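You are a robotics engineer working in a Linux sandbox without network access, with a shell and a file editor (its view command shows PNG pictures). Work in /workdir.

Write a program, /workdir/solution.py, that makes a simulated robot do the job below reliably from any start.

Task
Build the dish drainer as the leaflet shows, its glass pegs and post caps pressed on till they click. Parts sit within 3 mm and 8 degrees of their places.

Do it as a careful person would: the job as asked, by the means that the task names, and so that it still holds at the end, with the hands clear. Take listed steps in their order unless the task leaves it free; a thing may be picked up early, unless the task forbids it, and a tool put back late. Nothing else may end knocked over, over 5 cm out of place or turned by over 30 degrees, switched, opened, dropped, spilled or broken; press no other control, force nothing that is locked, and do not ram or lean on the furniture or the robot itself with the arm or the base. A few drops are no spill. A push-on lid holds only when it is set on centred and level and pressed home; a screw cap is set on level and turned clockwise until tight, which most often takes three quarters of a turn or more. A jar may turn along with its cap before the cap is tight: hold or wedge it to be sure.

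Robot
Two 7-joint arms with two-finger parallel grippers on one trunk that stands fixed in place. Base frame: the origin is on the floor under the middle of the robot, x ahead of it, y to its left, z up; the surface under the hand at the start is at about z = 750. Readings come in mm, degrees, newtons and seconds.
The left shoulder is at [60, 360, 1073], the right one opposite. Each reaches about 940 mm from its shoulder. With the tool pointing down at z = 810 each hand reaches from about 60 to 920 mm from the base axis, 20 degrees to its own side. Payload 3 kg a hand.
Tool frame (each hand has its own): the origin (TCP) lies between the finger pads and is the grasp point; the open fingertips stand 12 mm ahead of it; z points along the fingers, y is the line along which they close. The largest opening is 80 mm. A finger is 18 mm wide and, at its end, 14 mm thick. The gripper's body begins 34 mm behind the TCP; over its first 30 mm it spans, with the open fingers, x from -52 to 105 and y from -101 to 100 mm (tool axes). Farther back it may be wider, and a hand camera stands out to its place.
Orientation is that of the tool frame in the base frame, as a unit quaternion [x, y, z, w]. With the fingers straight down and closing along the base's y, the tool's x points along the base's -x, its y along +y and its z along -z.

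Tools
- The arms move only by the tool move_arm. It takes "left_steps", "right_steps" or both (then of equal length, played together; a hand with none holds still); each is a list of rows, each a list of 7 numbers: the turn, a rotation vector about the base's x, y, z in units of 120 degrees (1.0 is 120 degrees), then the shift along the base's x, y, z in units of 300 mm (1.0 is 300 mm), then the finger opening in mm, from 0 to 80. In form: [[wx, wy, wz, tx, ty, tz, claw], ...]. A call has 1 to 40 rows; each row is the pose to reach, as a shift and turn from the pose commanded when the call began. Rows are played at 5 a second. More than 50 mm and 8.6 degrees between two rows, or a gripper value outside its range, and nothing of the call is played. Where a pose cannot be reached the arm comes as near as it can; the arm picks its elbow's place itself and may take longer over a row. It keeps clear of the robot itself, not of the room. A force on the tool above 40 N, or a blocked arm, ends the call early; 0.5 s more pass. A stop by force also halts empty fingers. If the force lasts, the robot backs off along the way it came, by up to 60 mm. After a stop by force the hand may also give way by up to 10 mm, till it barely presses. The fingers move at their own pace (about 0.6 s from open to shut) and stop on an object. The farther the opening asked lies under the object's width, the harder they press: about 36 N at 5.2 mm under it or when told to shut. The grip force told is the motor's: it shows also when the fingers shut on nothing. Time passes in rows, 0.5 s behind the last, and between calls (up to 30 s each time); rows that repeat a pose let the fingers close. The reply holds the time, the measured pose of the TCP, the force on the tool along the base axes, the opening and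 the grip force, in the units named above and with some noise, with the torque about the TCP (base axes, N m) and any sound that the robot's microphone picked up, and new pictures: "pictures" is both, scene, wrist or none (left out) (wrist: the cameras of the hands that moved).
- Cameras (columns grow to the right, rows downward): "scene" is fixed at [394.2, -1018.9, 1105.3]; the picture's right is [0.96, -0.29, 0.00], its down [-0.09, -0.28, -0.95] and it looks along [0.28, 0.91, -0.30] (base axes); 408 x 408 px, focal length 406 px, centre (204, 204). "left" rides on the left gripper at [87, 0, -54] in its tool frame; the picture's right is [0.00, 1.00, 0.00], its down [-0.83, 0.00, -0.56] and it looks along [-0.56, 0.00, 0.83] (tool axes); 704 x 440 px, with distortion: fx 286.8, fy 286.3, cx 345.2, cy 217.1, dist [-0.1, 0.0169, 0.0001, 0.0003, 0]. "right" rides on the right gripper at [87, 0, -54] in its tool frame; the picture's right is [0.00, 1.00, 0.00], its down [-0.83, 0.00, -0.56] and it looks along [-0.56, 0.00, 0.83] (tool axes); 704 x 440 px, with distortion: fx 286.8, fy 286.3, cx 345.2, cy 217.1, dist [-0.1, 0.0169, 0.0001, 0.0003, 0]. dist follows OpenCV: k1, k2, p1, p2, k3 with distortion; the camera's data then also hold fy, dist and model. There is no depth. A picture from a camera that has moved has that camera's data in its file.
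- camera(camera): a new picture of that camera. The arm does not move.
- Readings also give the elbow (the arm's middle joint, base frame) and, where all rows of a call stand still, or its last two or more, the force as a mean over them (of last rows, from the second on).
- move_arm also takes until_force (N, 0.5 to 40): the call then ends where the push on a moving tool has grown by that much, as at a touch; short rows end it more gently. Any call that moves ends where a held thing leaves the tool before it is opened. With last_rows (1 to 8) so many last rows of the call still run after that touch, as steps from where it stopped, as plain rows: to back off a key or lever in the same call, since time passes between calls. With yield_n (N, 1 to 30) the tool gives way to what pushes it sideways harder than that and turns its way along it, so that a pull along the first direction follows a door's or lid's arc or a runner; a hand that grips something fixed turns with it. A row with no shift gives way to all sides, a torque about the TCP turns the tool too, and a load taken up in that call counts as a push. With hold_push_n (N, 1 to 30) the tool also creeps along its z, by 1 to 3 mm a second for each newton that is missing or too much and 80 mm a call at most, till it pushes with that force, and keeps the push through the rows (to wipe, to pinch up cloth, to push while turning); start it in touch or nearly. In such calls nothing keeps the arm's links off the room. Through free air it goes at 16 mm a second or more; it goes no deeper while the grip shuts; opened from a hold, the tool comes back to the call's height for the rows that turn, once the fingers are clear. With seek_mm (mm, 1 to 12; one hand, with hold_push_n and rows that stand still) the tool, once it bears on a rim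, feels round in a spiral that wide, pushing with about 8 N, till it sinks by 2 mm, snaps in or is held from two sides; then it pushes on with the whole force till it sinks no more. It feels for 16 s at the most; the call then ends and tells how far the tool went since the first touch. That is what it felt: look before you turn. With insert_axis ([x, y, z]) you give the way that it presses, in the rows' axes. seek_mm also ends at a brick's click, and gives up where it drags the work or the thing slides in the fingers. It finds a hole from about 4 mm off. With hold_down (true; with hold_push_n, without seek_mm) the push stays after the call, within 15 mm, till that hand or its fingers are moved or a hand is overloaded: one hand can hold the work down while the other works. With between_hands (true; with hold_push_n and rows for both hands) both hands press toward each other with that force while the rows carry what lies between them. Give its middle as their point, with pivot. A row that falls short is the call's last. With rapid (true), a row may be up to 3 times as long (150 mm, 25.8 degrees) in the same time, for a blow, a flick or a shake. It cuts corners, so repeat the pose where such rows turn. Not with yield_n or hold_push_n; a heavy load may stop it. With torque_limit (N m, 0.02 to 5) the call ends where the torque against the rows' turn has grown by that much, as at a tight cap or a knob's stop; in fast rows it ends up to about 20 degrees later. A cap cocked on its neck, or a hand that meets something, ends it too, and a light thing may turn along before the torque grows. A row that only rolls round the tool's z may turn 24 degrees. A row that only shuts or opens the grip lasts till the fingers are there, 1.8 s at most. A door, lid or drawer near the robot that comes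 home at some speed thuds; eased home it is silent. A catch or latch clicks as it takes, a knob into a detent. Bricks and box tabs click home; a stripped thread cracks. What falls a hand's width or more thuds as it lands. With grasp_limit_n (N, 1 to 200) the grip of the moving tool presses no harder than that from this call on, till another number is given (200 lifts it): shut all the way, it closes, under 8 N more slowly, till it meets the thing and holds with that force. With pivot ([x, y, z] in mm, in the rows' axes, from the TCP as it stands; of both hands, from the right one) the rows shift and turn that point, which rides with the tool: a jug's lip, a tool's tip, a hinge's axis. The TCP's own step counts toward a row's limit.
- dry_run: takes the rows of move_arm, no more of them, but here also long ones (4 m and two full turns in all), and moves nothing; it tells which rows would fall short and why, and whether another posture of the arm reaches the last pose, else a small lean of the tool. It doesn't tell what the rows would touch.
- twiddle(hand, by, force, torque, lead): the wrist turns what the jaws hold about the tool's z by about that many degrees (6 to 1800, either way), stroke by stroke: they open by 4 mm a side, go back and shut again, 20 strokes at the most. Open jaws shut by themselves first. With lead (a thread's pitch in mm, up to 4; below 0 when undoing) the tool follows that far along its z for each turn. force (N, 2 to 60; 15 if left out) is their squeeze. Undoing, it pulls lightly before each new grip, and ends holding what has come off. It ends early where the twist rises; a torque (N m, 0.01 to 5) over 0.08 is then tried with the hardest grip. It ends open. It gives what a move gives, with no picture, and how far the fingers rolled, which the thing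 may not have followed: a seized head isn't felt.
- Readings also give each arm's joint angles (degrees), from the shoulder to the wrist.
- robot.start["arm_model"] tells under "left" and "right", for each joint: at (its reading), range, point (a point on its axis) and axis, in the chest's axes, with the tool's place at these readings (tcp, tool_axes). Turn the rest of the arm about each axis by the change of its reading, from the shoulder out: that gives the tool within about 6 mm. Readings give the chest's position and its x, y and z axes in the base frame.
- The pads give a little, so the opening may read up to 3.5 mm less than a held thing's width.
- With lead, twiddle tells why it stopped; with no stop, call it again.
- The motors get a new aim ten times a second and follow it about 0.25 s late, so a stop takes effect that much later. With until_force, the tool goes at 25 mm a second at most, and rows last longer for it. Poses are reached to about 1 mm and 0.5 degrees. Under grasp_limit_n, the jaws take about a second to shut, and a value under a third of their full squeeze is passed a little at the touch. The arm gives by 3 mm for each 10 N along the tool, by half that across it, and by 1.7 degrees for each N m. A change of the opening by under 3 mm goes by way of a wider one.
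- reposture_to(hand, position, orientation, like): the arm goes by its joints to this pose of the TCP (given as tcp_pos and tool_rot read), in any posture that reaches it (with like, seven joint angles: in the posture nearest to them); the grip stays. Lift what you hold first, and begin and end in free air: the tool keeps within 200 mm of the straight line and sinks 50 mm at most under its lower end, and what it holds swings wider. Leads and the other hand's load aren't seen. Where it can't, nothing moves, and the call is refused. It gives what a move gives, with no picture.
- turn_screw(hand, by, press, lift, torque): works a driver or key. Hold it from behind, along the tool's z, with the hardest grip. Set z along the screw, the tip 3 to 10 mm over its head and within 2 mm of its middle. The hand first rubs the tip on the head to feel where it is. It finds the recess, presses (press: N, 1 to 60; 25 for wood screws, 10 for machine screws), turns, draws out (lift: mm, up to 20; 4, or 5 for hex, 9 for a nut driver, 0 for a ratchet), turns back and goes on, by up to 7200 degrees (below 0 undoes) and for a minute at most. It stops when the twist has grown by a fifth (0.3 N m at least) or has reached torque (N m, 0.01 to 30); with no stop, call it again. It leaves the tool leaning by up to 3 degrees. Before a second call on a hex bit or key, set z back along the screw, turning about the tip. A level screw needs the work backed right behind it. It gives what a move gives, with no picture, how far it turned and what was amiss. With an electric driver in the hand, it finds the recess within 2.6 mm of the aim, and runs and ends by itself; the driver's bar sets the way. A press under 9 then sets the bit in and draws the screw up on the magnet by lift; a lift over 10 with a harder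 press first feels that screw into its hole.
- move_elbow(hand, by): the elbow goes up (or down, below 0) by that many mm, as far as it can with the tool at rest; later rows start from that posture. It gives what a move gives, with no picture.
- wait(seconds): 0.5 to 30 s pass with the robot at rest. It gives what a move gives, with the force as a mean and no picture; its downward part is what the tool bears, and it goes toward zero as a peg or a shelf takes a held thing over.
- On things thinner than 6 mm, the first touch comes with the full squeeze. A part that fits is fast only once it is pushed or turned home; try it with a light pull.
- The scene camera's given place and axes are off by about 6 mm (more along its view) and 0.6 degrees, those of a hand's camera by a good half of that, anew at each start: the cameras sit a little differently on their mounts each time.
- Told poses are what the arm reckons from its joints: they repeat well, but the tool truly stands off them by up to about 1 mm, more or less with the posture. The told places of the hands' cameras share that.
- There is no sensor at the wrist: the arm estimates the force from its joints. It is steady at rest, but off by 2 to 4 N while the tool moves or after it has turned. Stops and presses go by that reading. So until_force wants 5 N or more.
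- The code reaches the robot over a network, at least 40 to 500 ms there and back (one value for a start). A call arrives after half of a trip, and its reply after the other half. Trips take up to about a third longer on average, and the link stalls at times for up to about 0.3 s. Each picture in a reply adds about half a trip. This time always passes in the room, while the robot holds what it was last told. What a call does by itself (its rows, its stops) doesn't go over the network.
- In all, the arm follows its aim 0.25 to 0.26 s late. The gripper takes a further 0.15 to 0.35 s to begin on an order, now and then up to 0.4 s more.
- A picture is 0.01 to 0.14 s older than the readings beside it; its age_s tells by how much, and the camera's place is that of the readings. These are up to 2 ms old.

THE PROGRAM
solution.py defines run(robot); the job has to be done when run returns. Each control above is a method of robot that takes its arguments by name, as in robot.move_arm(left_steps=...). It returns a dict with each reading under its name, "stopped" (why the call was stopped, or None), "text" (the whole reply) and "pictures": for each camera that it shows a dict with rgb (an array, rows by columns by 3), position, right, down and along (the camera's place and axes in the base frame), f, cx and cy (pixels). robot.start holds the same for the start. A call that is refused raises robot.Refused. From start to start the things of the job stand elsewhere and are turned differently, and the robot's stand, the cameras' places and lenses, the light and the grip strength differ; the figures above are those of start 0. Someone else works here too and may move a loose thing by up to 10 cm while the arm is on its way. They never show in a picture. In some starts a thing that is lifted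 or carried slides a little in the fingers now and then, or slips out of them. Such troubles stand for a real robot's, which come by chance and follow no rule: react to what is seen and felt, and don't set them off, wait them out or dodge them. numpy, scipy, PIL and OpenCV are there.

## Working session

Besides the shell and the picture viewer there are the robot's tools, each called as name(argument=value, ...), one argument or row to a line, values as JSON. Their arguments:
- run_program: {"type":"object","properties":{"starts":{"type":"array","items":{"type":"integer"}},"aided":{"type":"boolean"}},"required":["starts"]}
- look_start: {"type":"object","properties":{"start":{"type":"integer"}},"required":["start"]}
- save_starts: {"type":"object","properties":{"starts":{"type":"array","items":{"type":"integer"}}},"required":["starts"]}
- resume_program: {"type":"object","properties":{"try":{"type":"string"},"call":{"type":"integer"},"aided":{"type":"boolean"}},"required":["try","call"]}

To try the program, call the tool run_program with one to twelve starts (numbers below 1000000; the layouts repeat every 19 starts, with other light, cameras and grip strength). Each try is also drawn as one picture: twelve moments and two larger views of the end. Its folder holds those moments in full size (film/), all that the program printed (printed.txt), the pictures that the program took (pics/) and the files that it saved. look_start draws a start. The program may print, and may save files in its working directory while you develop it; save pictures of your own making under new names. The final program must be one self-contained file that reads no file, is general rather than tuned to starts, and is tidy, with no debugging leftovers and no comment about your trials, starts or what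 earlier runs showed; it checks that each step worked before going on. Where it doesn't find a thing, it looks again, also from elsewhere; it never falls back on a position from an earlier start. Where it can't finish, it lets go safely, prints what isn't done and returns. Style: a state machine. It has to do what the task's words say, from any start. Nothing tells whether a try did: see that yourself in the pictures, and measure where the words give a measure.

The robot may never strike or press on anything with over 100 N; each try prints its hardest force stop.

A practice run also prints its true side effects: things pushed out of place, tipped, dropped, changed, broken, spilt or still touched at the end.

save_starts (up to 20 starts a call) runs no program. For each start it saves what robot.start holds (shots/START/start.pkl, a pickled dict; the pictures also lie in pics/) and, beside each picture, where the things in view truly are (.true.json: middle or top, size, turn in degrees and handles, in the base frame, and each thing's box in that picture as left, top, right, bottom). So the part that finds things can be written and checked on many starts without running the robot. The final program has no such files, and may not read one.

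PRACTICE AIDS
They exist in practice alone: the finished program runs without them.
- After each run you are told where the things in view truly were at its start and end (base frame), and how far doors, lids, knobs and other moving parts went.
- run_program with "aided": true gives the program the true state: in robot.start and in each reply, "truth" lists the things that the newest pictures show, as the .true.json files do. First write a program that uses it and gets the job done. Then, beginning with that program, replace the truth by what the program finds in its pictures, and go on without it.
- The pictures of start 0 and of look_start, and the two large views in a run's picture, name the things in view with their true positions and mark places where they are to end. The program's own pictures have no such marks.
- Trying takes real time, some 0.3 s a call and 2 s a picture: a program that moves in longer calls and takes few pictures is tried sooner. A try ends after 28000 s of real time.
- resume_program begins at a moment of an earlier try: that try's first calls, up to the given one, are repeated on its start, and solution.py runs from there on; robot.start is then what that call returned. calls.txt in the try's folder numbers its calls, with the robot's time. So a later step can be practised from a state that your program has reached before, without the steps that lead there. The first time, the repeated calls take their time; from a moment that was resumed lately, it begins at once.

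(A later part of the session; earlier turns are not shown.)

```bash
cd /workdir; cat src/h_job.py
```

```text
# ---------------------------------------------------------------- the job

# Places (x, y, yaw) of the cameras for a look over the table, and for a second one from elsewhere.
SCANS = [
    {"right": [(470, -380, 0), (660, -380, 0), (660, -120, 0), (470, -120, 0)],
     "left": [(470, 120, 0), (660, 120, 0), (660, 330, 0), (470, 330, 0)]},
    {"right": [(380, -470, -25), (570, -500, -25), (700, -250, 10), (400, -100, 25)],
     "left": [(380, 100, -25), (600, 30, -15), (700, 240, 10), (400, 320, 25)]},
]
FIRM = (0.8, 0.2, 0.8, 0.3, 0.5, 0.2)       # how well a part's place in the fingers is known, in the tool's axes
SHIFTED = (1.2, 0.2, 2, 0.3, 1.5, 0.2)      # the same once it is known to have shifted by about so much
SLID = (5, 0.3, 5, 1, 8, 0.3)               # the same after it has slid any way
TIPPED = (0, 0, 0, 0, 3, 0)                 # the same if it may have turned between the pads
AIMS = [(0, 0), (0, 0), (0.8, 0.8), (-0.8, -0.8)]       # where to aim, miss after miss
HOVER = 24                                  # how high above its mate a part is measured
PATIENCE = 30                               # setbacks before giving up
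MOST_TRANSFERS = 80
SEARCHES = 3                                # how often in a row the table is searched for a part to go on with


class State(Enum):
    SURVEY = auto()
    CHOOSE = auto()
    LOOK_ROUND = auto()
    SEARCH = auto()
    INSPECT = auto()
    DRAG = auto()
    GRASP = auto()
    CARRY = auto()
    ALIGN = auto()
    INSERT = auto()
    PRESS = auto()
    PRESS_TOP = auto()
    BACK_OUT = auto()
    SET_DOWN = auto()
    RELEASE = auto()
    VERIFY = auto()
    RECOVER = auto()
    FINISH = auto()
    DONE = auto()


class Job:
    """The state machine: each state is a method that does its step, checks it and names the next state."""

    def __init__(self, robot):
        self.robot = robot
        self.arms = [Arm(robot, "left"), Arm(robot, "right")]
        self.scene = Scene()
        self.planner = Planner(self.scene, self.arms)
        self.plan = None
        self.step = None            # the kind of part whose turn it is
        self.sought = None          # the kind of part to look for, and the spot where it was last
        self.spot = None
        self.misses = self.setbacks = self.transfers = self.dead_ends = 0

    def run(self):
        state = State.SURVEY
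        while state is not State.DONE:
            try:
                state = getattr(self, state.name.lower())()
            except Dropped:
                back = (self.plan.part.at - self.held)[:3, 3]
                self.lose(Part(self.kind, shifted(self.held, min(norm(back), 40) * unit(back))))
                state = self.setback(f"the {self.kind.name} slipped out of the fingers", State.RECOVER)
            except (Blocked, self.robot.Refused) as trouble:
                state = State.DONE if state is State.FINISH else self.setback(trouble, State.RECOVER)

    def setback(self, what, state):
        print(f"Setback: {what}")
        self.setbacks += 1
        return state if self.setbacks < PATIENCE else State.FINISH

    def lose(self, part):
        self.sought, self.spot, self.step = part.kind, part.centre if part.origin is None else part.origin, None

    # ------------------------------------------------------------ moving and looking

    @property
    def arm(self):
        return self.plan.arm

    @property
    def kind(self):
        return self.plan.part.kind

    @property
    def held(self):
        """The pose of the part in the fingers."""
        return self.arm.at @ inverse(self.plan.grip)

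    @property
    def gap(self):
        """How high the held part is above its goal."""
        return (self.held - self.plan.goal)[2, 3]

    def over_goal(self, height):
        """The tool's pose that holds the part so far above its goal."""
        return shifted(self.plan.goal @ self.plan.grip, height * UP)

    def other(self, arm):
        return self.arms[arm is self.arms[0]]

    def surroundings(self, arm):
        other = self.other(arm)
        return self.scene.relief(more=other.bodies + ([(self.kind.hull, self.held)] if other.held_width else []))

    def route(self, arm, goal):
        load = apply(inverse(self.plan.grip), self.kind.hull.skin(10)) if arm.held_width else np.zeros((0, 3))
        bends = way_round(arm, self.scene, goal) if arm.held_width and self.kind is CAP and not self.misses else ()
        return route(arm, self.surroundings(arm), goal, load, bends)

    def can_travel(self, arm, goal):
        try:
            return arm.reaches(self.route(arm, goal))
        except (Blocked, self.robot.Refused):
            return False

    def travel(self, arm, goal):
        arm.move(*self.route(arm, goal), step=30 if arm.held_width else 45)
        arm.raise_elbow()

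    def park(self, arm):
        if not arm.resting:
            self.travel(arm, arm.ready)
            arm.unwind()
            arm.move(arm.rest)

    def look(self, arm):
        return arm.look(self.other(arm).bodies)

    def scan(self, places):
        """Pictures of the whole table, from high above all that stands on it."""
        views = []
        for arm in self.arms:
            arm.opening = 80.0
            for x, y, yaw in places[arm.side]:
                arm.move(camera_pose((x, y, 1070), yaw, 22))
                views.append(self.look(arm))
            arm.move(arm.ready)
            arm.raise_elbow()
            arm.unwind()
            arm.move(arm.rest)
        return views

    def close_views(self, arm, tool):
        """Pictures of the spot that lies between the fingers at a pose of the tool, one after the other."""
        for at in close_poses(arm, self.surroundings(arm), tool):
            self.travel(arm, at)
            yield self.look(arm)

    def views_round(self, arm, spot):
        """Pictures of a spot from above, from several sides."""
        views = []
        for at in round_poses(arm, self.surroundings(arm), spot):
            self.travel(arm, at)
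            views.append(self.look(arm))
        return views

    def side_views(self):
        """A picture of the held part by the other hand, if that can get a look at it."""
        watcher, points = self.other(self.arm), apply(self.held, self.kind.hull.skin(8))
        watcher.opening = 80.0
        screens = self.scene.bodies() + self.arm.bodies
        for at in side_poses(watcher, self.arm, self.surroundings(watcher), points, screens)[:6]:
            if self.can_travel(watcher, at):
                way = self.route(watcher, at)
                self.travel(watcher, at)
                view = self.look(watcher)
                watcher.move(*way[::-1])
                self.park(watcher)
                return [view]
        return []

    def locate_drainer(self, views):
        return self.scene.track_base(best_views(views, self.scene.base[:3, 3])) or self.scene.find_base(views)

    def fit_held(self, views, spread):
        """The pose in which the pictures show the held part, sought round about, and how well they show it."""
        shape, grip, screens = self.kind.shape, self.plan.grip, self.scene.bodies()
        at = search(shape, self.kind.colour, self.held, spread, views, screens, grip)
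        return fit_closely(shape, at, spread, views, screens, grip)

    def is_between_pads(self, at):
        """Whether the fingers could hold the part at a pose."""
        points = apply(inverse(self.arm.at) @ at, self.kind.hull.skin(2))
        return (np.abs(points[:, ::2] - (0, 1.5)) < (3, 8)).all(1).any()

    def gauge(self, views):
        """The pose of the held part, how well the pictures show it, and whether it has moved in the fingers."""
        ways = [-way * UP for way in (-3, *range(3, 31, 3))] + [way * self.arm.at[:3, 0] for way in (-6, -3, 3, 6)]
        starts = [(self.held, FIRM)] + [(shifted(self.held, way), SHIFTED) for way in ways]
        firm, *moved = [fit_closely(self.kind.shape, at, spread, views, self.scene.bodies(), self.plan.grip)
                        for at, spread in starts]
        moved = [entry for entry in (*moved, self.fit_held(views, SLID)) if self.is_between_pads(entry[0])]
        slid = max([firm, *moved], key=lambda entry: entry[1])
        self.note = [*self.note, firm[1], slid[1], offset(self.arm.at, slid[0] @ self.plan.grip)[[0, 2, 4]]]
        return (*slid, True) if slid[1] > firm[1] + 0.08 / len(views) else (*firm, False)

    def tipping(self, points):
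        """How far points of the held part seem to have risen, as it turned between the pads."""
        return (apply(self.fit_held([self.look(self.arm)], TIPPED)[0], points) - apply(self.held, points))[:, 2]

    def bear_down(self):
        """From a touch, press ever harder until the click."""
        lowest = shifted(self.arm.at, -16 * UP)
        for force in (14, 20, 26):
            if not self.arm.clicked and self.arm.read("force")[2] < 30:
                self.arm.touch(lowest, max(force - self.arm.read("force")[2], 5), step=1.5)
                self.note = *self.note, force, (self.arm.at - lowest)[:3, 3] - 16 * UP, self.arm.read("force")[2], self.arm.heard

    # ------------------------------------------------------------ the states

    def survey(self):
        for arm in self.arms:
            arm.move(shifted(arm.at, (0, arm.sign * 300 - arm.at[1, 3], 0)), arm.rest)
        views = []
        for places in SCANS:
            views += self.scan(places)
            for arm in self.arms:
                calibrate_on_fingers(arm.camera, [view for view in views if view.camera is arm.camera])
            if self.scene.find_base(views):
                self.scene.base = calibrate_on_base(self.scene.base, views)
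                self.scene.loose = []
                self.scene.chart_room(views)
                for kind in (HOOP, POST, PEG, LONG_RAIL, SHORT_RAIL, CUP, CAP):
                    self.scene.find(kind, views)
                if self.scene.is_certain():
                    break
        if self.scene.base is None:
            print("The drainer's base was not found.")
            return State.FINISH
        return State.CHOOSE

    def choose(self):
        due = self.scene.due
        self.transfers += 1
        if due is None or self.transfers > MOST_TRANSFERS:
            return State.FINISH
        self.sought, self.spot, self.misses = None, None, 0
        self.plan = self.planner.emptying(due) or due is not self.step and self.planner.clearing(due)
        if not self.plan:
            self.step = due
            self.plan = self.scene.stock(due) and self.planner.next_transfer(due, self.scene.open_seats(due))
        self.dead_ends = 0 if self.plan else self.dead_ends + 1
        if self.plan:
            return State.INSPECT
        self.sought, self.spot = due, next((part.centre for part in self.scene.stock(due)), None)
        self.scene.loose = [part for part in self.scene.loose if part.kind is not due]
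        return self.setback(f"no {due.name} is at hand", State.SEARCH if self.dead_ends <= SEARCHES else State.FINISH)

    def look_round(self):
        """Look for a lost part round about the spot where it was last."""
        self.arm.opening = 80.0
        views = self.views_round(self.arm, self.spot)
        if len(views) > 1:
            self.scene.track_base(views)
            self.scene.find(self.sought, views, self.spot, SURE + 0.05, reach=260)
        return State.SEARCH if self.scene.missing(self.sought) else State.CHOOSE

    def search(self):
        """Look for a part all over the table."""
        for arm in self.arms:
            self.park(arm)
        views = []
        for places, least in zip(SCANS, (SURE, LIKELY)):
            views += self.scan(places)
            self.locate_drainer(views)
            self.scene.find(self.sought, views, self.spot, least)
            if not self.scene.missing(self.sought):
                return State.CHOOSE
        print(f"A {self.sought.name} was not found.")
        return State.CHOOSE if self.scene.stock(self.sought) or self.sought is not self.step else State.FINISH

    def inspect(self):
        """Look at the chosen part from close by, and plan its grasp anew from there."""
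        part = self.plan.part
        self.park(self.other(self.arm))
        views = list(self.close_views(self.arm, self.plan.grasp))
        if self.scene.off_base(part.centre) < 0:
            self.scene.track_base(views)
        seen = self.scene.reviewed(part, views)
        self.note = seen.merit, offset(part.at, seen.at)
        if seen.merit < SURE + 0.08 * max(len(part.failed) - 1, 0):
            self.scene.loose.remove(part)
            self.scene.ruled_out.append(part)
            self.lose(part)
            return self.setback(f"a {part.kind.name} is not where it was seen", State.LOOK_ROUND)
        before, part.at = part.at, nearest_alike(part.kind, seen.at, part.at)
        if self.plan.seat is not None and not part.kind.clicks and (seat := self.scene.seat_of(part)) is not None:
            self.scene.mark_fitted(part, seat)
            return State.CHOOSE
        relief, change = self.scene.relief(part), offset(before @ self.plan.grip, part.at @ self.plan.grip)
        choices = grasps(self.arm, relief, part).values() if self.plan.width else []
        if plan := best_transfer(choices, relief, alike(part.kind, self.plan.goal)):
            self.plan = replace(plan, seat=self.plan.seat, topples=self.plan.topples)
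        elif norm(change[:3]) < 3 and norm(change[3:]) < 5:
            self.plan.grasp = nudged(self.plan.grasp, change)
        else:
            return self.setback(f"a {part.kind.name} lies otherwise than it seemed", State.CHOOSE)
        return State.GRASP if self.plan.width else State.DRAG

    def drag(self):
        """Press the shut fingertips on the part and pull it to where there is room."""
        arm, plan = self.arm, self.plan
        arm.shut()
        self.travel(arm, shifted(plan.grasp, 20 * UP))
        if arm.touch(shifted(plan.grasp, -8 * UP), 6, step=2):
            low = shifted(arm.at, -2.5 * UP)
            arm.play(arm.path([arm.at, low, shifted(low, (self.over_goal(0) - plan.grasp)[:3, 3])], 4), until_force=20)
        arm.move(shifted(arm.at, 30 * UP), step=8)
        self.scene.loose.remove(plan.part)
        self.lose(Part(self.kind, plan.goal))
        return State.LOOK_ROUND

    def grasp(self):
        arm, plan = self.arm, self.plan
        arm.open(plan.opening)
        top = apply(plan.part.at, self.kind.hull.skin(20))[:, 2].max()
        above = shifted(plan.grasp, max(top + 20 - plan.grasp[2, 3], 20) * UP)
        self.travel(arm, above)
        merit = plan.part.fitted([self.look(arm)], (1, 1, 1, 1, 1, 1), self.scene.bodies(plan.part)).merit
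        self.note = [merit]
        if merit < 0.35 and not plan.part.failed:
            return self.miss_grasp("it has moved", above)
        arm.settle(above, within=1.0)
        if arm.touch(shifted(plan.grasp, 3.5 * UP), 8):
            return self.miss_grasp("the fingers met something on the way down", above)
        arm.touch(plan.grasp, 6, step=1)
        arm.shut()
        if not -4 < arm.width - plan.width < 2.5:
            return self.miss_grasp(f"the fingers shut to {arm.width} mm", above)
        plan.grip = nudged(plan.grip, offset(plan.grasp, arm.at) * (1, 0, 1, 0, 1, 0))
        arm.held_width, plan.part.origin = arm.width, None
        self.scene.loose.remove(plan.part)
        arm.move(shifted(arm.at, 25 * UP), step=6)
        return State.CARRY

    def miss_grasp(self, what, above):
        self.plan.part.failed += (self.plan.grasp,)
        self.arm.open(self.plan.opening)
        self.arm.move(above, step=10)
        return self.setback(f"{self.kind.name}: {what}", State.INSPECT)

    def carry(self):
        if not self.other(self.arm).resting:
            self.travel(self.arm, self.arm.ready)
            self.park(self.other(self.arm))
        self.travel(self.arm, self.over_goal(self.kind.depth + HOVER))
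        return State.SET_DOWN if self.plan.seat is None else State.ALIGN

    def put_back(self, why):
        """Return the held part to where it was taken, to grasp it anew."""
        self.plan.part.failed += (self.plan.grasp,)
        self.plan = replace(self.plan, seat=None, goal=self.plan.part.at)
        return self.setback(why, State.CARRY)

    def align(self):
        """Measure the part against its seat; from the side as well, where one camera cannot tell."""
        if self.misses >= len(AIMS):
            return self.put_back(f"the {self.kind.name} does not go in")
        views, load = [self.look(self.arm)], [(self.kind.shape, self.held)]
        if not self.scene.track_base(views, load):
            self.locate_drainer(self.views_round(self.arm, self.scene.base[:3, 3]))
            self.plan.goal = nearest_alike(self.kind, self.scene.base @ self.plan.seat, self.plan.goal)
            self.misses += 1
            return self.setback("the drainer is not where it was", State.CARRY)
        held, quality, moved = self.gauge(views)
        if self.kind in RAILS or self.misses or moved or quality < CLEAR or self.plan.part.tilt > 12:
            views += self.side_views()
            self.scene.track_base(views, load)
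            held = self.gauge(views)[0]
        self.plan.grip = inverse(held) @ self.arm.at
        seat = self.scene.seat_pose(self.kind, self.plan.seat, views, load)
        self.plan.goal = shifted(nearest_alike(self.kind, seat, held), (*AIMS[self.misses], 0))
        return State.INSERT

    def insert(self):
        arm, depth = self.arm, self.kind.depth
        entered = depth - (6 if self.kind is CAP else 4)
        ends = np.outer((-0.45, 0.45), (self.kind.size[0], 0, 0))
        arm.heard, touched = "", False
        arm.move(self.over_goal(depth + 10), self.over_goal(depth + 4), step=10)
        arm.settle(self.over_goal(depth + 3), apply(inverse(self.plan.grip), ends))
        if self.kind in RAILS:
            before = self.tipping(ends)
            touched = arm.touch(self.over_goal(depth - 10), 8)
            if not touched and max(self.tipping(ends) - before) > 4:
                return self.setback(f"one end of the {self.kind.name} missed its post", State.BACK_OUT)
        touched = touched or arm.touch(self.over_goal(-6), 8)
        if entered < self.gap < depth + 2:
            self.note = *self.note, "wiggle", self.gap
            arm.wiggle(twist=0 if self.kind.is_round else 100 / self.kind.size[0])
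            touched = arm.touch(self.over_goal(-6), 6)
        self.note = *self.note, touched, offset(self.plan.goal, self.held), arm.heard
        if self.gap > entered:
            return self.setback(f"the {self.kind.name} stopped {self.gap:.0f} mm above its seat", State.BACK_OUT)
        return State.PRESS if self.kind is PEG else State.RELEASE

    def press(self):
        """Press the part home while the fingers hold it."""
        self.bear_down()
        return State.RELEASE

    def press_top(self):
        """Press the part home with the tips of the shut fingers."""
        arm, above = self.arm, self.arm.at
        arm.shut()
        tips = apply(above, finger_shape(0).skin(4))
        tip = tips[tips[:, 2] < tips[:, 2].min() + 1].mean(0)
        contact = shifted(above, apply(self.plan.part.at, self.kind.size[2] * UP) - tip)
        arm.move(shifted(contact, 8 * UP), step=10)
        if arm.touch(shifted(contact, -10 * UP), 6, step=2):
            self.note = [(arm.at - contact)[:3, 3]]
            self.bear_down()
        arm.move(shifted(arm.at, 10 * UP), above, step=8)
        return State.VERIFY

    def back_out(self):
        self.misses += 1
        self.arm.move(shifted(self.arm.at, (self.kind.depth + HOVER - self.gap) * UP), step=6)
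        return State.ALIGN

    def set_down(self):
        views = [self.look(self.arm)]
        held, _, moved = self.gauge(views)
        if moved:
            held = self.gauge(views + self.side_views())[0]
        self.plan.grip = inverse(held) @ self.arm.at
        self.arm.move(self.over_goal(self.kind.depth + 10), step=10)
        self.arm.settle(self.over_goal(self.kind.depth + 5), within=1.0)
        self.arm.touch(self.over_goal(-5), 6, step=3)
        self.note = *self.note, self.gap
        return State.RELEASE

    def release(self):
        arm = self.arm
        self.plan.part.at = self.held
        self.scene.loose.append(self.plan.part)
        arm.open(self.plan.width + 8)
        top = apply(self.held, self.kind.hull.skin(20))[:, 2].max()
        back = nudged(arm.at, (0, 0, -15 * (lean(arm.at) > 35), 0, 0, 0))
        arm.move(back, back, shifted(back, max(top + 25 - back[2, 3], 25) * UP), step=10)
        unpressed = self.kind.clicks and self.plan.seat is not None and not self.arm.clicked
        return State.PRESS_TOP if unpressed else State.VERIFY

    def verify(self):
        """Look whether the part sits in its place; if not, it counts as loose again."""
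        part, seat, views = self.plan.part, self.plan.seat, []
        if self.plan.topples:
            self.scene.loose.remove(part)
            self.lose(part)
            return State.LOOK_ROUND
        if seat is None:
            part.at, part.moves = Part(part.kind, self.plan.goal).levelled(self.scene.relief(part)).at, part.moves + 1
            return State.CHOOSE
        for view in self.close_views(self.arm, self.over_goal(0)):
            views.append(view)
            self.scene.track_base(views)
            due = Part(part.kind, nearest_alike(part.kind, self.scene.base @ seat, part.at))
            seen = due.fitted(views, (1.5, 1.5, 1.5, 2, 2, 1), self.scene.bodies(part))
            self.note = *self.note, seen.merit, offset(due.at, seen.at)
            if self.arm.clicked if part.kind.clicks else seen.merit > LIKELY and self.scene.seat_of(seen) is seat:
                self.scene.mark_fitted(part, seat)
                return State.CHOOSE
        return self.setback(f"the {part.kind.name} does not sit in its place", State.CHOOSE)

    def recover(self):
        """Get clear after a stop or a slip, and take up the work from what is there now."""
        for arm in self.arms:
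            arm.play([arm.at])
            if not arm.resting:
                arm.play(arm.path([arm.at, shifted(arm.at, max(TABLE + 230 - arm.at[2, 3], 0) * UP)], 15))
        if self.scene.ground is None:
            return State.SURVEY
        if not self.plan:
            return State.CHOOSE
        if self.arm.held_width:
            self.misses += 1
            return State.CARRY
        self.plan.part.failed += (self.plan.grasp,)
        return State.LOOK_ROUND if self.sought else State.CHOOSE

    def finish(self):
        """Put back what is still held, and take the hands away."""
        for kind in KINDS:
            if self.scene.open_seats(kind):
                print(f"Not done: {len(self.scene.open_seats(kind))} x {kind.name}")
        if self.plan and self.arm.held_width:
            above = shifted(self.plan.grasp, 40 * UP)
            self.travel(self.arm, above)
            self.arm.touch(self.plan.grasp, 6)
            self.arm.open(self.plan.opening)
            self.arm.move(above, step=10)
        for arm in self.arms:
            self.park(arm)
        return State.DONE


def run(robot):
    Job(robot).run()
```

```bash
cd /workdir; for s in 145 150; do python dev/lg.py 019_start$s | cut -c1-1800; echo; done
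```

```text
019_start145 
!INJ cutlery cup [654 60 839]; L#63 ( cup (655 61 804) 0 .93); cup l0 [655 60 803] t0 seat 0/0; post l0 [600 508 817] t0 seat 0/0; 
!INJ post [686 102 870]; L#72 ( (774 63 765) 101 .84); post l10 [774 63 765] -> [499 336 768] t101 DOWN89 4/16; post l8 [470 285 757] t90 seat 45/45; !the post stopped 21 mm above its seat; post l0 [496 519 817] t0 seat 0/0; 
!INJ post [703 17 869]; Lt831 (0 0 0 1 0 0 0); !the left arm fell short; Lt834 (0 0 0 1 0 0 0); !the left arm fell short; Lt837 (0 0 0 1 0 0 0); !the left arm fell short; Lt840 (0 0 0 1 0 0 0); !the left arm fell short; Lt844 (0 0 0 1 0 0 0); !the left arm fell short; Lt847 (0 0 0 1 0 0 0); !the left arm fell short; Lt850 (0 0 0 1 0 0 0); !the left arm fell short; Lt853 (0 0 0 1 0 0 0); !the left arm fell short; Lt857 (0 0 0 1 0 0 0); !the left arm fell short; Lt860 (0 0 0 1 0 0 0); !the left arm fell short; Lt863 (0 0 0 1 0 0 0); !the left arm fell short; Lt867 (0 0 0 1 0 0 0); !the left arm fell short; Lt870 (0 0 0 1 0 0 0); !the left arm fell short; Lt873 (0 0 0 1 0 0 0); !the left arm fell short; Lt876 (0 0 0 1 0 0 0); !the left arm fell short; Lt880 (0 0 0 1 0 0 0); !the left arm fell short; Lt883 (0 0 0 1 0 0 0); !the left arm fell short; Lt886 (0 0 0 1 0 0 0); !the left arm fell short; Lt890 (0 0 0 1 0 0 0); !the left arm fell short; Lt893 (0 0 0 1 0 0 0); !the left arm fell short; Lt896 (0 0 0 1 0 0 0); !the left arm fell short; Lt899 (0 0 0 1 0 0 0); !the left arm fell short; Lt902 (0 0 0 1 0 0 0); !the left arm fell short; Lt906 (0 0 0 1 0 0 0); !the left arm fell short; Lt909 (0 0 0 1 0 0 0); !the left arm fell short; Lt912 (0 0 0 1 0 0 0); !the left arm fell short; !Not done: 3 x post; !Not done: 2 x long rail; !Not done: 2 x short rail; !Not done: 4 x post cap

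019_start150 
!INJ plate hoop [431 98 852]; L#11 (hoop (454 110 766) 77 .88); hoop r3 [454 109 765] -> [605 -345 758] t77 DOWN0 37/40; hoop l2 [429 256 794] t0 seat 15/15; hoop l4 [475 258 794] t0 seat 15/15; hoop l4 [520 258 794] t0 seat 15/15; hoop l4 [564 259 794] t0 seat 15/15; hoop r3 [605 -345 794] t0 seat 0/0; peg l0 [588 366 798] t0 seat 0/0; peg l0 [640 367 798] t0 seat 0/0; 
!INJ glass peg [639 346 860]; L#53 ( peg (641 346 799) 0 .88); peg l0 [640 346 798] t0 seat 0/0; cup l0 [670 169 794] t0 seat 0/0; post l1 [380 361 817] t0 seat 0/0; 
!INJ post [397 34 805]; L#70 ( (397 35 820) 0 .76); post r0 [396 34 819] t0 seat 0/0; post l0 [432 362 817] t0 seat 0/0; post l0 [536 365 817] t0 seat 0/0; !the post slipped out of the fingers; L#87 ( (513 100 759) 90 .89); post l0 [513 99 758] -> [493 173 758] t90 DRAG 0/0; L#93 ( (522 108 758) 90 .84); post l0 [521 108 758] -> [453 162 758] t90 DRAG 0/0; L#99 ( (515 119 758) 90 .91); post l0 [515 118 758] -> [481 167 758] t90 DRAG 0/0; L#105 ( (521 128 758) 90 .84); post l0 [521 127 758] -> [423 164 758] t90 DRAG 0/0; L#111 ( (485 158 758) 90 .89); post l8 [485 158 758] -> [620 329 776] t90 DOWN89 0/2; post l6 [620 270 765] t90 seat 45/45; post l0 [484 363 817] t0 seat 0/0; rail r0 [523 -170 756] -> [598 -142 750] t0 DRAG 0/0; L#132 (rail (596 -145 756) 0 .83); rail r6 [596 -144 755] t0 seat 15/15; !a long rail gone; i#136 .00 d0; L#138 (rail (596 -145 756) 0 .82); rail r6 [596 -145 755] t0 seat 15/15; !a long rail gone; i#142 .00 d0; L#144 (rail (596 -145 756) 0 .81); rail r6 [596 -144 755] t0 seat 15/15; !a long rail gone; i#148 .00 d0; L#150 (rail (596 -145 756) 0 .82); rail r6 [596 -145 755] t0 seat 15/15; !a long rail gone; i#154 .00 d0; L#156 (rail (596 -145 756) 0 .82); rail r6 [596 -145 755] t0 seat 15/15; !a long rail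 gone; i#160 .00 d0; L#162 (rail (596 -145 756) 0 .82); rail r6 [596 -144 755] t0 seat 15/15; !a long rail gone; i#166 .00 d0; L#168 (rail (596 -145 756) 0 .82); rail r6 [596 -145 755] t0 seat 15/15; !a long rail gone; i#172 .00 d0; L#174 (rail (596 -145 756) 0 .83); rail r6 [596 -144 755] t0 seat 15/15; !a long rail gone; i#178 .00 d0; L#180 (rail (596 -145 756) 0 .82); rail r6 [596 -144 755] t0 seat 15/15; !a long rail gone; i#184 .00 d0; L#186 (rail (596 -145 756) 0 .82); rail r6 [596 -144 755] t0 seat 15/15; !a long rail gone; i#190 .00 d0; L
```

```bash
cd /workdir; cat src/g_plan.py
```

```text
# ---------------------------------------------------------------- planning

HAND_POINTS = HAND.skin(13)
FINGER_MARGINS, FINGER_COSTS = (1.25, 2.5, 5, 9), np.array([3.0, 1.5, 0.4, 0.0])
TIP_CLEARANCE = 1.3
STEEPEST = 67                   # how far the tool may lean


@cache
def finger_points(opening):
    return finger_shape(opening).skin(5)


@dataclass(eq=False)
class Grip:
    """A way to hold a part: the tool in the part's frame, the width there, and how much higher it would still hold."""
    at: np.ndarray
    width: float
    slack: float
    cost: float


def grips(kind, spots, width, slack, frame=np.eye(4), tilts=range(-165, 181, 15)):
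    """The grips at spots (x, z, cost) of a frame, at every tilt that keeps the hand off the part."""
    found, points = [], kind.shape.skin(4)
    for (x, z, cost), tilt in itertools.product(spots, tilts):
        at = frame @ tool_pose((x, 0, z), 0, tilt)
        if not HAND.holds(apply(inverse(at), points), 2).any():
            found.append(Grip(at, width, slack, cost))
    return found


GRIPS = {
    HOOP: grips(HOOP, [(0, 58, 0)], 6, 8) + grips(HOOP, [(0, 73, 3)], 6, 4, tilts=[0]),
    PEG: grips(PEG, [(0, 64, 0), (0, 70, 0.4), (0, 40, 0.6)], 13, 10),
    CUP: (grips(CUP, [(0, 74, 0), (0, 81, 0.4), (0, 67, 0.3)], 54, 8) + grips(CUP, [(0, 44, 0.6)], 52, 8)
          + grips(CUP, [(0, 16, 1)], 49, 8)),
    POST: grips(POST, [(0, 101, 0)], 9, 8) + grips(POST, [(0, 73, 0.5), (0, 50, 0.8)], 16, 10),
    LONG_RAIL: grips(LONG_RAIL, [(x, 6, abs(x) / 30) for x in range(-105, 106, 15)], 22, 15),
    SHORT_RAIL: grips(SHORT_RAIL, [(x, 6, abs(x) / 30) for x in range(-45, 46, 15)], 22, 15),
    CAP: grips(CAP, [(0, 14, 0), (0, 16, 0.3), (0, 8, 0.5), (0, 1, 1)], 21, 8),
}
# Further grips, for parts that have fallen over.
ON_EDGE = pose((0, 0, 6), turn((90, 0, 0)))
FROM_EITHER_FACE = (*range(-45, 46, 15), *range(135, 226, 15))
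ODD_GRIPS = {
    HOOP: (grips(HOOP, [(0, 56, 1)], 19, 14, flat(0, 0, 0, 90), (-65, -60, -45, -40, 40, 45, 60, 65))
           + grips(HOOP, [(0, 42, 1)], 19, 13, flat(0, 0, 0, 90), (*range(-135, -44, 15), *range(45, 136, 15)))
           + grips(HOOP, [(-25, 0, 1.5), (25, 0, 1.5)], 19, 13, shifted(ON_EDGE, 3.5 * UP), FROM_EITHER_FACE)
           + grips(HOOP, [(-21, 0, 2.5), (21, 0, 2.5)], 7, 12, shifted(ON_EDGE, 62.5 * UP), FROM_EITHER_FACE)
           + [grip for side in (-1, 1) for grip in grips(HOOP, [(0, 0, 2)], 6, 12, pose((40.7 * side, 0, 40),
              turn((0, 90 - 9 * side, 0)) @ ON_EDGE[:3, :3]), FROM_EITHER_FACE)]
           + grips(HOOP, [(0, 12, 1), (-38, 10, 1), (38, 10, 1), (-40, 44, 1.5), (40, 44, 1.5)], 6, 8)),
    PEG: grips(PEG, [(0, 12, 1)], 14, 10),
    POST: grips(POST, [(0, 10, 1), (0, 30, 1)], 16, 10) + grips(POST, [(0, 112, 1)], 9, 8),
    LONG_RAIL: grips(LONG_RAIL, [(x, z, 1) for x in (-90, -45, 0, 45, 90) for z in (-12, 12)], 12, 6, ON_EDGE),
    SHORT_RAIL: grips(SHORT_RAIL, [(x, z, 1) for x in (-45, 0, 45) for z in (-12, 12)], 12, 6, ON_EDGE),
}


def alike(kind, at):
    """The poses that a part cannot be told apart in."""
    return np.array([at @ flat(0, 0, 0, spin) for spin in range(0, 360, 15 if kind.is_round else 180)])


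def lowered(kind, at):
    """A low resting pose, and the same a little higher for fingers that reach below the part."""
    return np.concatenate([alike(kind, shifted(at, rise * UP)) for rise in (2, 10)])


def toppling(kind, at):
    """Leaning poses from which a part falls into a low resting pose when it is let go."""
    centre, points = pose(Part(kind, at).centre), kind.hull.skin(10)
    leans = [centre @ pose(rotation=turn(turn((0, 0, way))[0] * kind.topple)) @ inverse(centre)
             for way in range(0, 360, 30)]
    poses = np.concatenate([tip @ alike(kind, at)[::1 + 2 * kind.is_round] for tip in leans])
    poses[:, 2, 3] += apply(at, points)[:, 2].min() + 6 - apply_each(poses, points)[..., 2].min(1)
    return poses


def nearest_alike(kind, at, present):
    """Of those poses, the one that takes the least turn from the present one."""
    if kind.is_round:
        return pose(at[:3, 3], swing(present[:3, 2], at[:3, 2]) @ present[:3, :3])
    return max(alike(kind, at), key=lambda other: other[:3, 0] @ present[:3, 0])


def lean(poses):
    """How far the tool is from pointing straight down."""
    return np.degrees(np.arccos(np.clip(-poses[..., 2, 2], -1, 1)))


def hand_cost(arm, relief, poses):
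    """How awkward and how cramped each pose is for the arm and the hand; endless where it cannot be had."""
    cost, joints = arm.posture(poses)
    cost[relief.depth(joints, [12])[0] > 0] = np.inf
    possible = np.isfinite(cost)
    clear = relief.depth(apply_each(poses[possible], HAND_POINTS), (6, 12, 22)) < [[-3], [-6], [-12]]
    cost[possible] += np.array([np.inf, 2.0, 0.6, 0.0])[clear.sum(0)]
    return cost


def release_cost(arm, relief, poses, width):
    cost = hand_cost(arm, relief, poses) + excess(lean(poses), 0, STEEPEST) + lean(poses) / 20
    clear = relief.depth(apply_each(poses, finger_points(width + 8)), FINGER_MARGINS) < -0.5
    return cost + np.r_[np.inf, FINGER_COSTS][clear.sum(0)]


@dataclass
class Transfer:
    """One pick and place: the tool's pose at the pick, and the pose that the part is to get. Width 0 drags it."""
    cost: float
    arm: Arm
    part: Part
    grasp: np.ndarray
    grip: np.ndarray        # the tool in the part's frame once the fingers have squared it
    width: float
    opening: float
    goal: np.ndarray = None
    seat: np.ndarray = None     # its place in the drainer; none if it is only set down elsewhere
    topples: bool = False       # it is let go leaning


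def brushes(part, tool, opening):
    """Whether the open fingers meet the part itself on their way straight down."""
    rim = apply(part.at, part.kind.shape.outline(apply(inverse(part.at), part.centre + 1e4 * UP))[0])
    back = inverse(tool)
    return finger_shape(opening).hides(apply(back, rim), apply(back, part.centre - 1e4 * UP), 0.9).any()


def grasps(arm, relief, part, usable=None):
    """For each grip, the best way in which an arm can take up a part with it."""
    at, tries = part.at, []
    if usable is None:
        usable = GRIPS[part.kind] + ODD_GRIPS.get(part.kind, []) * bool(part.tilt > 20)
    if part.kind.is_round and part.tilt > 1:
        at = at @ flat(0, 0, 0, np.degrees(np.arctan2(at[2, 1], at[2, 0])))
    for frame, grip in itertools.product(alike(part.kind, at), usable):
        tool = frame @ grip.at
        if lean(tool) < STEEPEST and abs(tool[2, 1]) < (0.25 if part.kind.is_round else 0.72):
            level = pose(tool[:3, 3], swing(tool[:3, 1], tool[:3, 1] * [1, 1, 0]) @ tool[:3, :3])
            tries.append((grip, tool, level))
    found, best, askew = [], {}, part.kind is HOOP and bool(part.tilt > 10)
    for width, gap in itertools.product({grip.width for grip, _, _ in tries}, (8, 4.5, 16)[:2 + askew]):
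        group = [entry for entry in tries if entry[0].width == width]
        points = apply_each(np.array([level for _, _, level in group]), finger_points(width + 2 * gap))
        squeezed = apply_each(np.array([level for _, _, level in group]), finger_points(width))
        rises = np.maximum(relief.depth(points, FINGER_MARGINS), relief.depth(squeezed, [0])) + TIP_CLEARANCE
        for (grip, tool, level), rise in zip(group, np.maximum(rises.T, 0)):
            costs = FINGER_COSTS + 1.5 * excess(rise, 0.4 * grip.slack, grip.slack)
            cost = costs.min() + grip.cost + 3 * abs(tool[2, 1]) + abs(8 - gap) / 5 + lean(level) / 30
            if np.isfinite(cost):
                grasp = shifted(level, rise[costs.argmin()] * UP)
                held = inverse(part.at) @ tool @ inverse(level) @ grasp
                found.append((grip, Transfer(cost, arm, part, grasp, held, width, width + 2 * gap)))
    if found:
        for (grip, transfer), cost in zip(found, hand_cost(arm, relief, np.array([t.grasp for _, t in found]))):
            transfer.cost += cost + sum(3 for tool in part.failed if norm(offset(tool, transfer.grasp)) < 12)
    for grip, transfer in sorted(found, key=lambda entry: entry[1].cost):
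        if grip not in best and transfer.cost < np.inf:
            if not (askew and brushes(part, transfer.grasp, transfer.opening)):
                best[grip] = transfer
    return best


def cost_of(transfer):
    return transfer.cost if transfer else np.inf


def best_transfer(choices, relief, goals):
    """Of several grasps, the one that best brings the part to one of the goals."""
    best = None
    for choice in sorted(choices, key=cost_of):
        if choice.cost >= cost_of(best) - 0.3:
            break
        near = goals[lean(goals @ choice.grip) < STEEPEST]
        if len(near):
            costs = choice.cost + release_cost(choice.arm, relief, near @ choice.grip, choice.width)
            if costs.min() < cost_of(best):
                best = replace(choice, cost=costs.min(), goal=near[costs.argmin()])
    return best


def way_round(arm, scene, goal):
    """Poses to carry a small thing by, so that it is least over the drainer and the table's edges."""
    def risk(bends):
        spots = [at[:3, 3] for at in (arm.at, *bends, goal)]
        points = np.concatenate([np.linspace(a, b, int(norm((b - a)[:2]) / 5) + 2) for a, b in zip(spots, spots[1:])])
        return np.sum(3.2 - np.tanh(scene.off_base(points) / 50) - 2 * np.tanh(scene.inland_at(points) / 65))

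    relief, corners = scene.relief(), []
    for x, y, _ in apply(scene.base, [(x, y, 0) for x in (-190, -150, 150, 190) for y in (-140, 140)]):
        tries = np.array([pose((x, y, goal[2, 3]), at[:3, :3]) for at in arm.path([goal, arm.at])])
        costs = hand_cost(arm, relief, tries)
        corners += [tries[costs.argmin()]] * bool(costs.min() < np.inf)
    return min((bends for count in range(3) for bends in itertools.permutations(corners, count)), key=risk)


def route(arm, relief, goal, load, bends=()):
    """Poses that lead up, across and down to a goal, no higher than the things on the way call for; if that is
    easily done, by way of some bends."""
    start, best = arm.ready if arm.resting else arm.at, None
    tips = np.vstack([finger_points(arm.width), finger_points(arm.opening), load])
    aside = (520, arm.sign * 200, (start[2, 3] + goal[2, 3]) / 2)
    for toll, via in ((0, []), (-40, bends), (60, [pose(aside, start[:3, :3]), pose(aside, goal[:3, :3])])):
        path = np.array([start, *arm.path([start, *via, goal], 12)])
        rise = np.max([relief.depth(apply_each(path, tips), [15])[0],
                       relief.depth(apply_each(path, HAND_POINTS), [4])[0],
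                       relief.depth(arm.posture(path)[1], [0])[0]], 0)
        rise[np.cumprod(rise > 500) > 0] = 0
        height = np.max(path[:, 2, 3] + rise) + 22
        if best is None or height + toll < best[0]:
            best = height + toll, height, via
    _, height, via = best
    if height > 1180:
        raise Blocked("no clear way")
    up, *across = (shifted(at, max(height - at[2, 3], 0) * UP) for at in (start, *via, goal))
    ascent, descent = [up, up] * bool(height > start[2, 3]), [across[-1], goal] * bool(height > goal[2, 3])
    return [start] * arm.resting + ascent + across + descent


def close_poses(arm, relief, tool):
    """Two poses, side by side behind one of the tool's, that look at what lies between its fingers there."""
    found = []
    for side in (-1, 1):
        tries = np.array([shifted(nudged(tool, (0, side * aside, -80, 0, 0, 0)), rise * UP)
                          for rise in range(0, 151, 25) for aside in (55, 20, -10)])
        clear = relief.depth(apply_each(tries, finger_points(80)), [10])[0] < -10
        found += list(tries[clear & np.isfinite(hand_cost(arm, relief, tries))][:1])
    return found or [shifted(tool, 80 * UP)]


def round_poses(arm, relief, spot):
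    """Poses from which an arm's camera looks down on a spot from several sides, past its own fingers."""
    found, fingers = [], finger_points(80)
    level = TABLE + min(relief.height(spot, [30])[0] - TABLE, 100) / 2
    for way in ((-110, -100), (-110, 100), (40, 100), (40, -100)):
        tries, corner = [], spot[:2] + way
        for back, height, raised in itertools.product((0, 50, 100, 150), (250, 310, 380), (0, 15)):
            place = corner + back * unit((560, arm.sign * 200) - corner)
            pitch = 22 - raised - np.degrees(np.arctan2(spot[0] - place[0], height - 20))
            tries.append(camera_pose((*place, level + height), 0, pitch))
        tries = np.array(tries)
        clear = relief.depth(apply_each(tries, fingers), [15])[0] < (-130 if arm.held_width else -40)
        found += list(tries[clear & np.isfinite(hand_cost(arm, relief, tries))][:1])
    return found


def side_poses(arm, holder, relief, points, screens):
    """Poses from which an arm's camera sees points of what the other arm holds from the side; the best first."""
    poses, costs, fingers, across = [], [], finger_shape(80), holder.at[:3, 1]
    for span, elevation, yaw, pitch in itertools.product((240, 320, 400), (25, 35, 50), range(0, 360, 15), (0, -20)):
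        way = turn((0, 0, yaw)) @ turn((0, elevation, 0)) @ [1, 0, 0]
        poses.append(camera_pose(points.mean(0) - span * way, yaw, pitch))
        costs.append(span / 100 - pitch / 50 - 5 * abs(way @ across))
    poses = np.array(poses)
    apart = norm(arm.posture(poses)[1][:, :, None] - holder.posture(holder.at[None])[1]).min((1, 2))
    costs = costs + hand_cost(arm, relief, poses) + excess(apart, 220, 110)
    costs[relief.depth(apply_each(poses, fingers.skin(9)), [15])[0] > -15] = np.inf
    for k in np.flatnonzero(np.isfinite(costs)):
        eye = poses[k] @ Camera.NOMINAL
        local = apply(inverse(eye), points)
        seen = (np.abs(local[:, :2]) < local[:, 2:] * (1.1, 0.7)).all(1)
        costs[k] -= 10 * np.mean(seen & unscreened(eye[:3, 3], points, [(fingers, poses[k]), *screens]))
    return poses[np.argsort(costs)[:np.isfinite(costs).sum()]]


def resting_places(kind, posture, inland, reliefs, crews):
    """Poses all over the table at which a part can be set down; first the roomy ones that each crew reaches well."""
    height = np.max([relief.layers[0][::2, ::2] for relief in reliefs], 0)
    levels = [TABLE, TABLE + PLATE]
    if kind is HOOP and posture is LYING:       # it also lies across empty slots
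        height, levels = ndimage.grey_closing(height, 15), levels + [TABLE + 21]
    bare = sum(ndimage.distance_transform_edt(np.abs(height - level) < 1.5) * CELL for level in levels)
    bare = np.minimum(bare, inland - 20).astype(np.float32)
    room = ndimage.distance_transform_edt(height < TABLE + 35) * CELL
    merit = np.minimum(room, 130) / 25 + np.minimum(bare, 45) / 15 + np.minimum(inland, 120) / 50
    for arms in crews:
        merit -= np.maximum(np.min([arm.span(MAP_X, MAP_Y) for arm in arms], 0) - 660, 0) / 25
    cells, extent, places = np.argwhere(bare[::3, ::3] > 12) * 3, kind.extent(posture)[:2], []
    yaws = [0] if kind.is_round and posture is UPRIGHT else np.arange(12) * (30 if posture is LYING else 15)
    for yaw in yaws:
        spine = np.linspace(-0.5, 0.5, 15)[:, None] * (turn((0, 0, yaw))[:2, :2] @ (extent - extent.min())) / CELL
        fitting = cells[sample(bare, (cells[:, None] + spine)[..., ::-1]).min(1) > 0.65 * extent.min() + 6]
        if kind.is_round and posture is LYING:
            track = np.outer((-100, 100), turn((0, 0, yaw))[:2, 1]) / CELL
            fitting = fitting[sample(inland, (fitting[:, None] + track)[..., ::-1]).min(1) > 0]
        while len(fitting):
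            cell = tuple(fitting[merit[tuple(fitting.T)].argmax()])
            places.append((merit[cell], kind.resting(posture, MAP_X[cell], MAP_Y[cell], height[cell], yaw)))
            fitting = fitting[norm(fitting - cell) * CELL > 45 + 6 * len(yaws)]
    return [at for _, at in sorted(places, key=lambda place: -place[0])]


class Planner:
    """Chooses which part goes where next, with which arm and grip."""
    DETOUR = 4.0                # what setting a part down on the way is reckoned to cost
    AWKWARD = 7.0               # the cost from which that is thought of

    def __init__(self, scene, arms):
        self.scene, self.arms = scene, arms

    def choices(self, relief, part):
        return [choice for arm in self.arms for choice in grasps(arm, relief, part).values()]

    def direct(self, relief, part, seats):
        """For each seat the best transfer straight to it, if there is one."""
        choices = self.choices(relief, part)
        found = [best_transfer(choices, relief, alike(part.kind, self.scene.base @ seat)) for seat in seats]
        return [transfer and replace(transfer, seat=seat) for transfer, seat in zip(found, seats)]

    def takers(self, seats):
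        """The arms that reach one of the seats well."""
        spans = {arm: min(arm.span(*(self.scene.base @ seat)[:2, 3]) for seat in seats) for arm in self.arms}
        return [arm for arm in self.arms if spans[arm] <= max(min(spans.values()), 720)]

    def righting(self, kind, seats, relief):
        """A function that tells what it costs to get a lying part upright, in a seat or on the table."""
        places = resting_places(kind, UPRIGHT, self.scene.inland, [relief], [self.takers(seats)])
        goals = [(0, [self.scene.base @ seat for seat in seats]), (self.DETOUR, places[:10 if kind.is_round else 120])]
        tolls = {arm: {} for arm in self.arms}
        for arm, grip, (toll, poses) in itertools.product(self.arms, GRIPS[kind] + ODD_GRIPS.get(kind, []), goals):
            if poses and 90 - STEEPEST < lean(grip.at) < STEEPEST:
                tools = np.concatenate([alike(kind, at) for at in poses]) @ grip.at
                toll += release_cost(arm, relief, tools, grip.width).min()
                if toll < tolls[arm].get(grip, np.inf):
                    tolls[arm][grip] = toll
        return lambda part: min((choice.cost + tolls[arm][grip] for arm in self.arms
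                                 for grip, choice in grasps(arm, relief, part, tolls[arm]).items()), default=np.inf)

    def detour(self, part, seats, limit=np.inf):
        """The best transfer to a place from which the part, once it is due, reaches a seat within a cost.
        It stands the part there or, failing that, lays it down so that it can be stood up."""
        kind, best = part.kind, None
        now, later = self.scene.relief(part), self.scene.when_due(kind).relief(part)
        choices = sorted(self.choices(now, part), key=cost_of)
        if not choices:
            return None
        crews = {choice.arm for choice in choices if choice.cost < choices[0].cost + 1.5}, self.takers(seats)
        postures = (UPRIGHT,) if kind in RAILS else (UPRIGHT, LYING)
        ways = list(zip(postures, (alike, lowered)))
        ways += [(posture, toppling) for posture in postures if kind.extent(posture)[2] < 25]
        righting = cache(lambda: self.righting(kind, seats, later))
        for posture, variants in ways if part.tilt > 20 else ways[:1]:
            for weighed, place in enumerate(resting_places(kind, posture, self.scene.inland, (now, later), crews)):
                if posture is LYING:
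                    onward = righting()(Part(kind, place))
                    first = onward < min(limit, cost_of(best) - 1) and best_transfer(choices, now, variants(kind, place))
                else:
                    first = best_transfer(choices, now, variants(kind, place))
                    onward = first and min(map(cost_of, self.direct(later, Part(kind, place), seats)))
                if first and onward < limit and first.cost / 3 + onward < cost_of(best):
                    best = replace(first, cost=first.cost / 3 + onward, topples=variants is toppling)
                if cost_of(best) < (1 + self.DETOUR + weighed / 20 if posture is LYING else 1 + weighed / 5):
                    break
            if best:
                break
        return best

    def dragging(self, part):
        """A pull with the shut fingertips, pressed on a part, to where there is room to grasp it."""
        relief, fingers = self.scene.relief(part), finger_points(0)
        points = apply(part.at, part.kind.shape.skin(5))
        if np.ptp(points[:, 2]) > 65:
            return None
        tops = np.c_[points[:, :2], Relief(0 * self.scene.ground, [(part.kind.shape, part.at)]).height(points, [2])[0]]
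        crest = [top for top in tops if top[2] > tops[norm((tops - top)[:, :2]) < 9, 2].max() - 2]
        crest = sorted(crest, key=lambda top: norm((top - points.mean(0))[:2]))[::len(crest) // 6 + 1]
        tools = np.array([tool_pose(top, yaw, pitch) @ pose((0, 0, -12)) for top in crest
                          for pitch in (0, -25) for yaw in range(0, 360, 30)])
        costs, sunk = norm(tools[:, :3, 3] - points.mean(0)) / 15, max(relief.depth(points, [0])[0], 0)
        ways = [length * turn((0, 0, yaw))[0] for length in (25, 50, 80) for yaw in range(0, 360, 20)]
        ways = [0 * UP] + [way for way in ways
                           if relief.depth(points + np.linspace(0, way, 12)[:, None], [0]).max() < sunk + 2
                           and self.scene.inland_at(part.centre + way) > 40]
        gains = [min(map(cost_of, self.choices(relief, Part(part.kind, shifted(part.at, way)))), default=np.inf)
                 + 3 * np.mean(relief.height(points + way, [10, 20, 35]) > points[:, 2] + 3) for way in ways]
        for way in np.array(ways)[np.argsort(gains)[:np.sum(np.array(gains) + 1 < gains[0])]]:
            sweep = np.concatenate([pose(share * way) @ tools for share in (0, 0.25, 0.5, 0.75, 1)])
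            caught = np.where(relief.depth(apply_each(sweep, fingers), [2])[0] > -3, np.inf, 0)
            totals = [costs + (hand_cost(arm, relief, sweep) + caught).reshape(5, -1).max(0) for arm in self.arms]
            arm, tool = np.unravel_index(np.argmin(totals), np.shape(totals))
            if np.isfinite(totals[arm][tool]):
                return Transfer(0, self.arms[arm], part, tools[tool], inverse(part.at) @ tools[tool], 0, 0,
                                shifted(part.at, way))
        return None

    def making_room(self, part, most):
        """A transfer that takes away a neighbour, fitted or not, if no more than so many keep the hands from a part."""
        scene, trial, blockers = self.scene, copy.copy(self.scene), []
        locked = (PEG, CAP, *FRAME) if any(kind is CAP for kind, _ in scene.fitted) else (PEG,)
        trial.loose, trial.fitted = [], [(kind, seat) for kind, seat in scene.fitted if kind in locked]
        if not self.choices(trial.relief(), part):
            return None
        movable = {Part(kind, scene.base @ seat): seat for kind, seat in scene.fitted if kind not in locked}
        movable |= {other: None for other in scene.loose if other is not part}
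        for other in sorted(movable, key=lambda other: -norm(other.centre - part.centre)):
            trial.loose.append(other)
            if norm(other.centre - part.centre) < 300 and not self.choices(trial.relief(), part):
                blockers.append(trial.loose.pop())
        if not 0 < len(blockers) <= most:
            return None
        other, seat = blockers[-1], movable[blockers[-1]]
        if seat is None:
            seats = sorted(scene.open_seats(other.kind), key=lambda place: -distance(scene.base @ place, part.at))
            ways = self.direct(scene.relief(other), other, seats) if other.kind is part.kind is scene.due else []
            return next(filter(None, ways), None) or self.detour(other, seats)
        rails = [entry for entry in scene.fitted if entry[0] in RAILS]
        kind, seat = rails[-1] if rails and other.kind in FRAME else (other.kind, seat)
        transfer = self.detour(scene.mark_loose(kind, seat), [seat])
        if not transfer:
            scene.mark_fitted(scene.loose[-1], seat)
        return transfer

    def freeing(self, part):
        """A step toward getting at a part that no hand can take up."""
        return self.making_room(part, 1 + part.moves) or self.dragging(part) or self.making_room(part, np.inf)

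    def crowding(self, part):
        """How far a hand over the part may reach over the base."""
        return max(125 - self.scene.off_base(part.centre), 0)

    def emptying(self, due):
        """A transfer that gets a later part out of the drainer, where it has fallen."""
        for kind, seats in STEPS[KINDS.index(due) + 1:]:
            for part in self.scene.stock(kind):
                if self.scene.off_base(part.centre) < 0:
                    if transfer := self.detour(part, seats) or self.freeing(part):
                        return transfer
        return None

    def clearing(self, due):
        """A transfer that brings a later part to a better place while there is still room to get at it."""
        for kind, seats in STEPS[KINDS.index(due) + 1:]:
            for part in self.scene.stock(kind):
                if not part.moves and (part.tilt > 20 or self.crowding(part)):
                    now = min(map(cost_of, self.choices(self.scene.relief(part), part)), default=np.inf)
                    later = min(map(cost_of, self.direct(self.scene.when_due(kind).relief(part), part, seats)))
                    if later > now + 3 and (transfer := self.detour(part, seats, later - 2)):
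                        return transfer
        return None

    def next_transfer(self, kind, seats):
        """Share out the parts among the open seats. A fallen part goes first, then the hardest pair; but hoops fill
        their slots from the far end, so that they are not carried over each other."""
        parts = sorted(self.scene.stock(kind), key=lambda part: self.scene.off_base(part.centre))
        seats = sorted(seats, key=lambda seat: -distance(self.scene.base @ seat, parts[-1].at))
        table = [self.direct(self.scene.relief(part), part, seats) for part in parts]
        costs = np.array([[min(cost_of(transfer), 12) for transfer in row] for row in table])
        urgency = costs + [[self.crowding(part) / 10 + 100 * (part.tilt > 20)] for part in parts]
        if kind is HOOP:
            rows, columns = np.indices(costs.shape)
            costs, urgency = costs + 0.05 * (rows - columns) ** 2, urgency - 10 * columns
        for row, column in sorted(zip(*linear_sum_assignment(costs)), key=lambda pair: -urgency[pair]):
            part, transfer = parts[row], table[row][column]
            if cost_of(transfer) > self.AWKWARD + 2 * part.moves:
                transfer = self.detour(part, [seats[column]], cost_of(transfer) - self.DETOUR) or transfer
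            if transfer := transfer or min(table[row], key=cost_of) or self.freeing(part):
                return transfer
        return None
```

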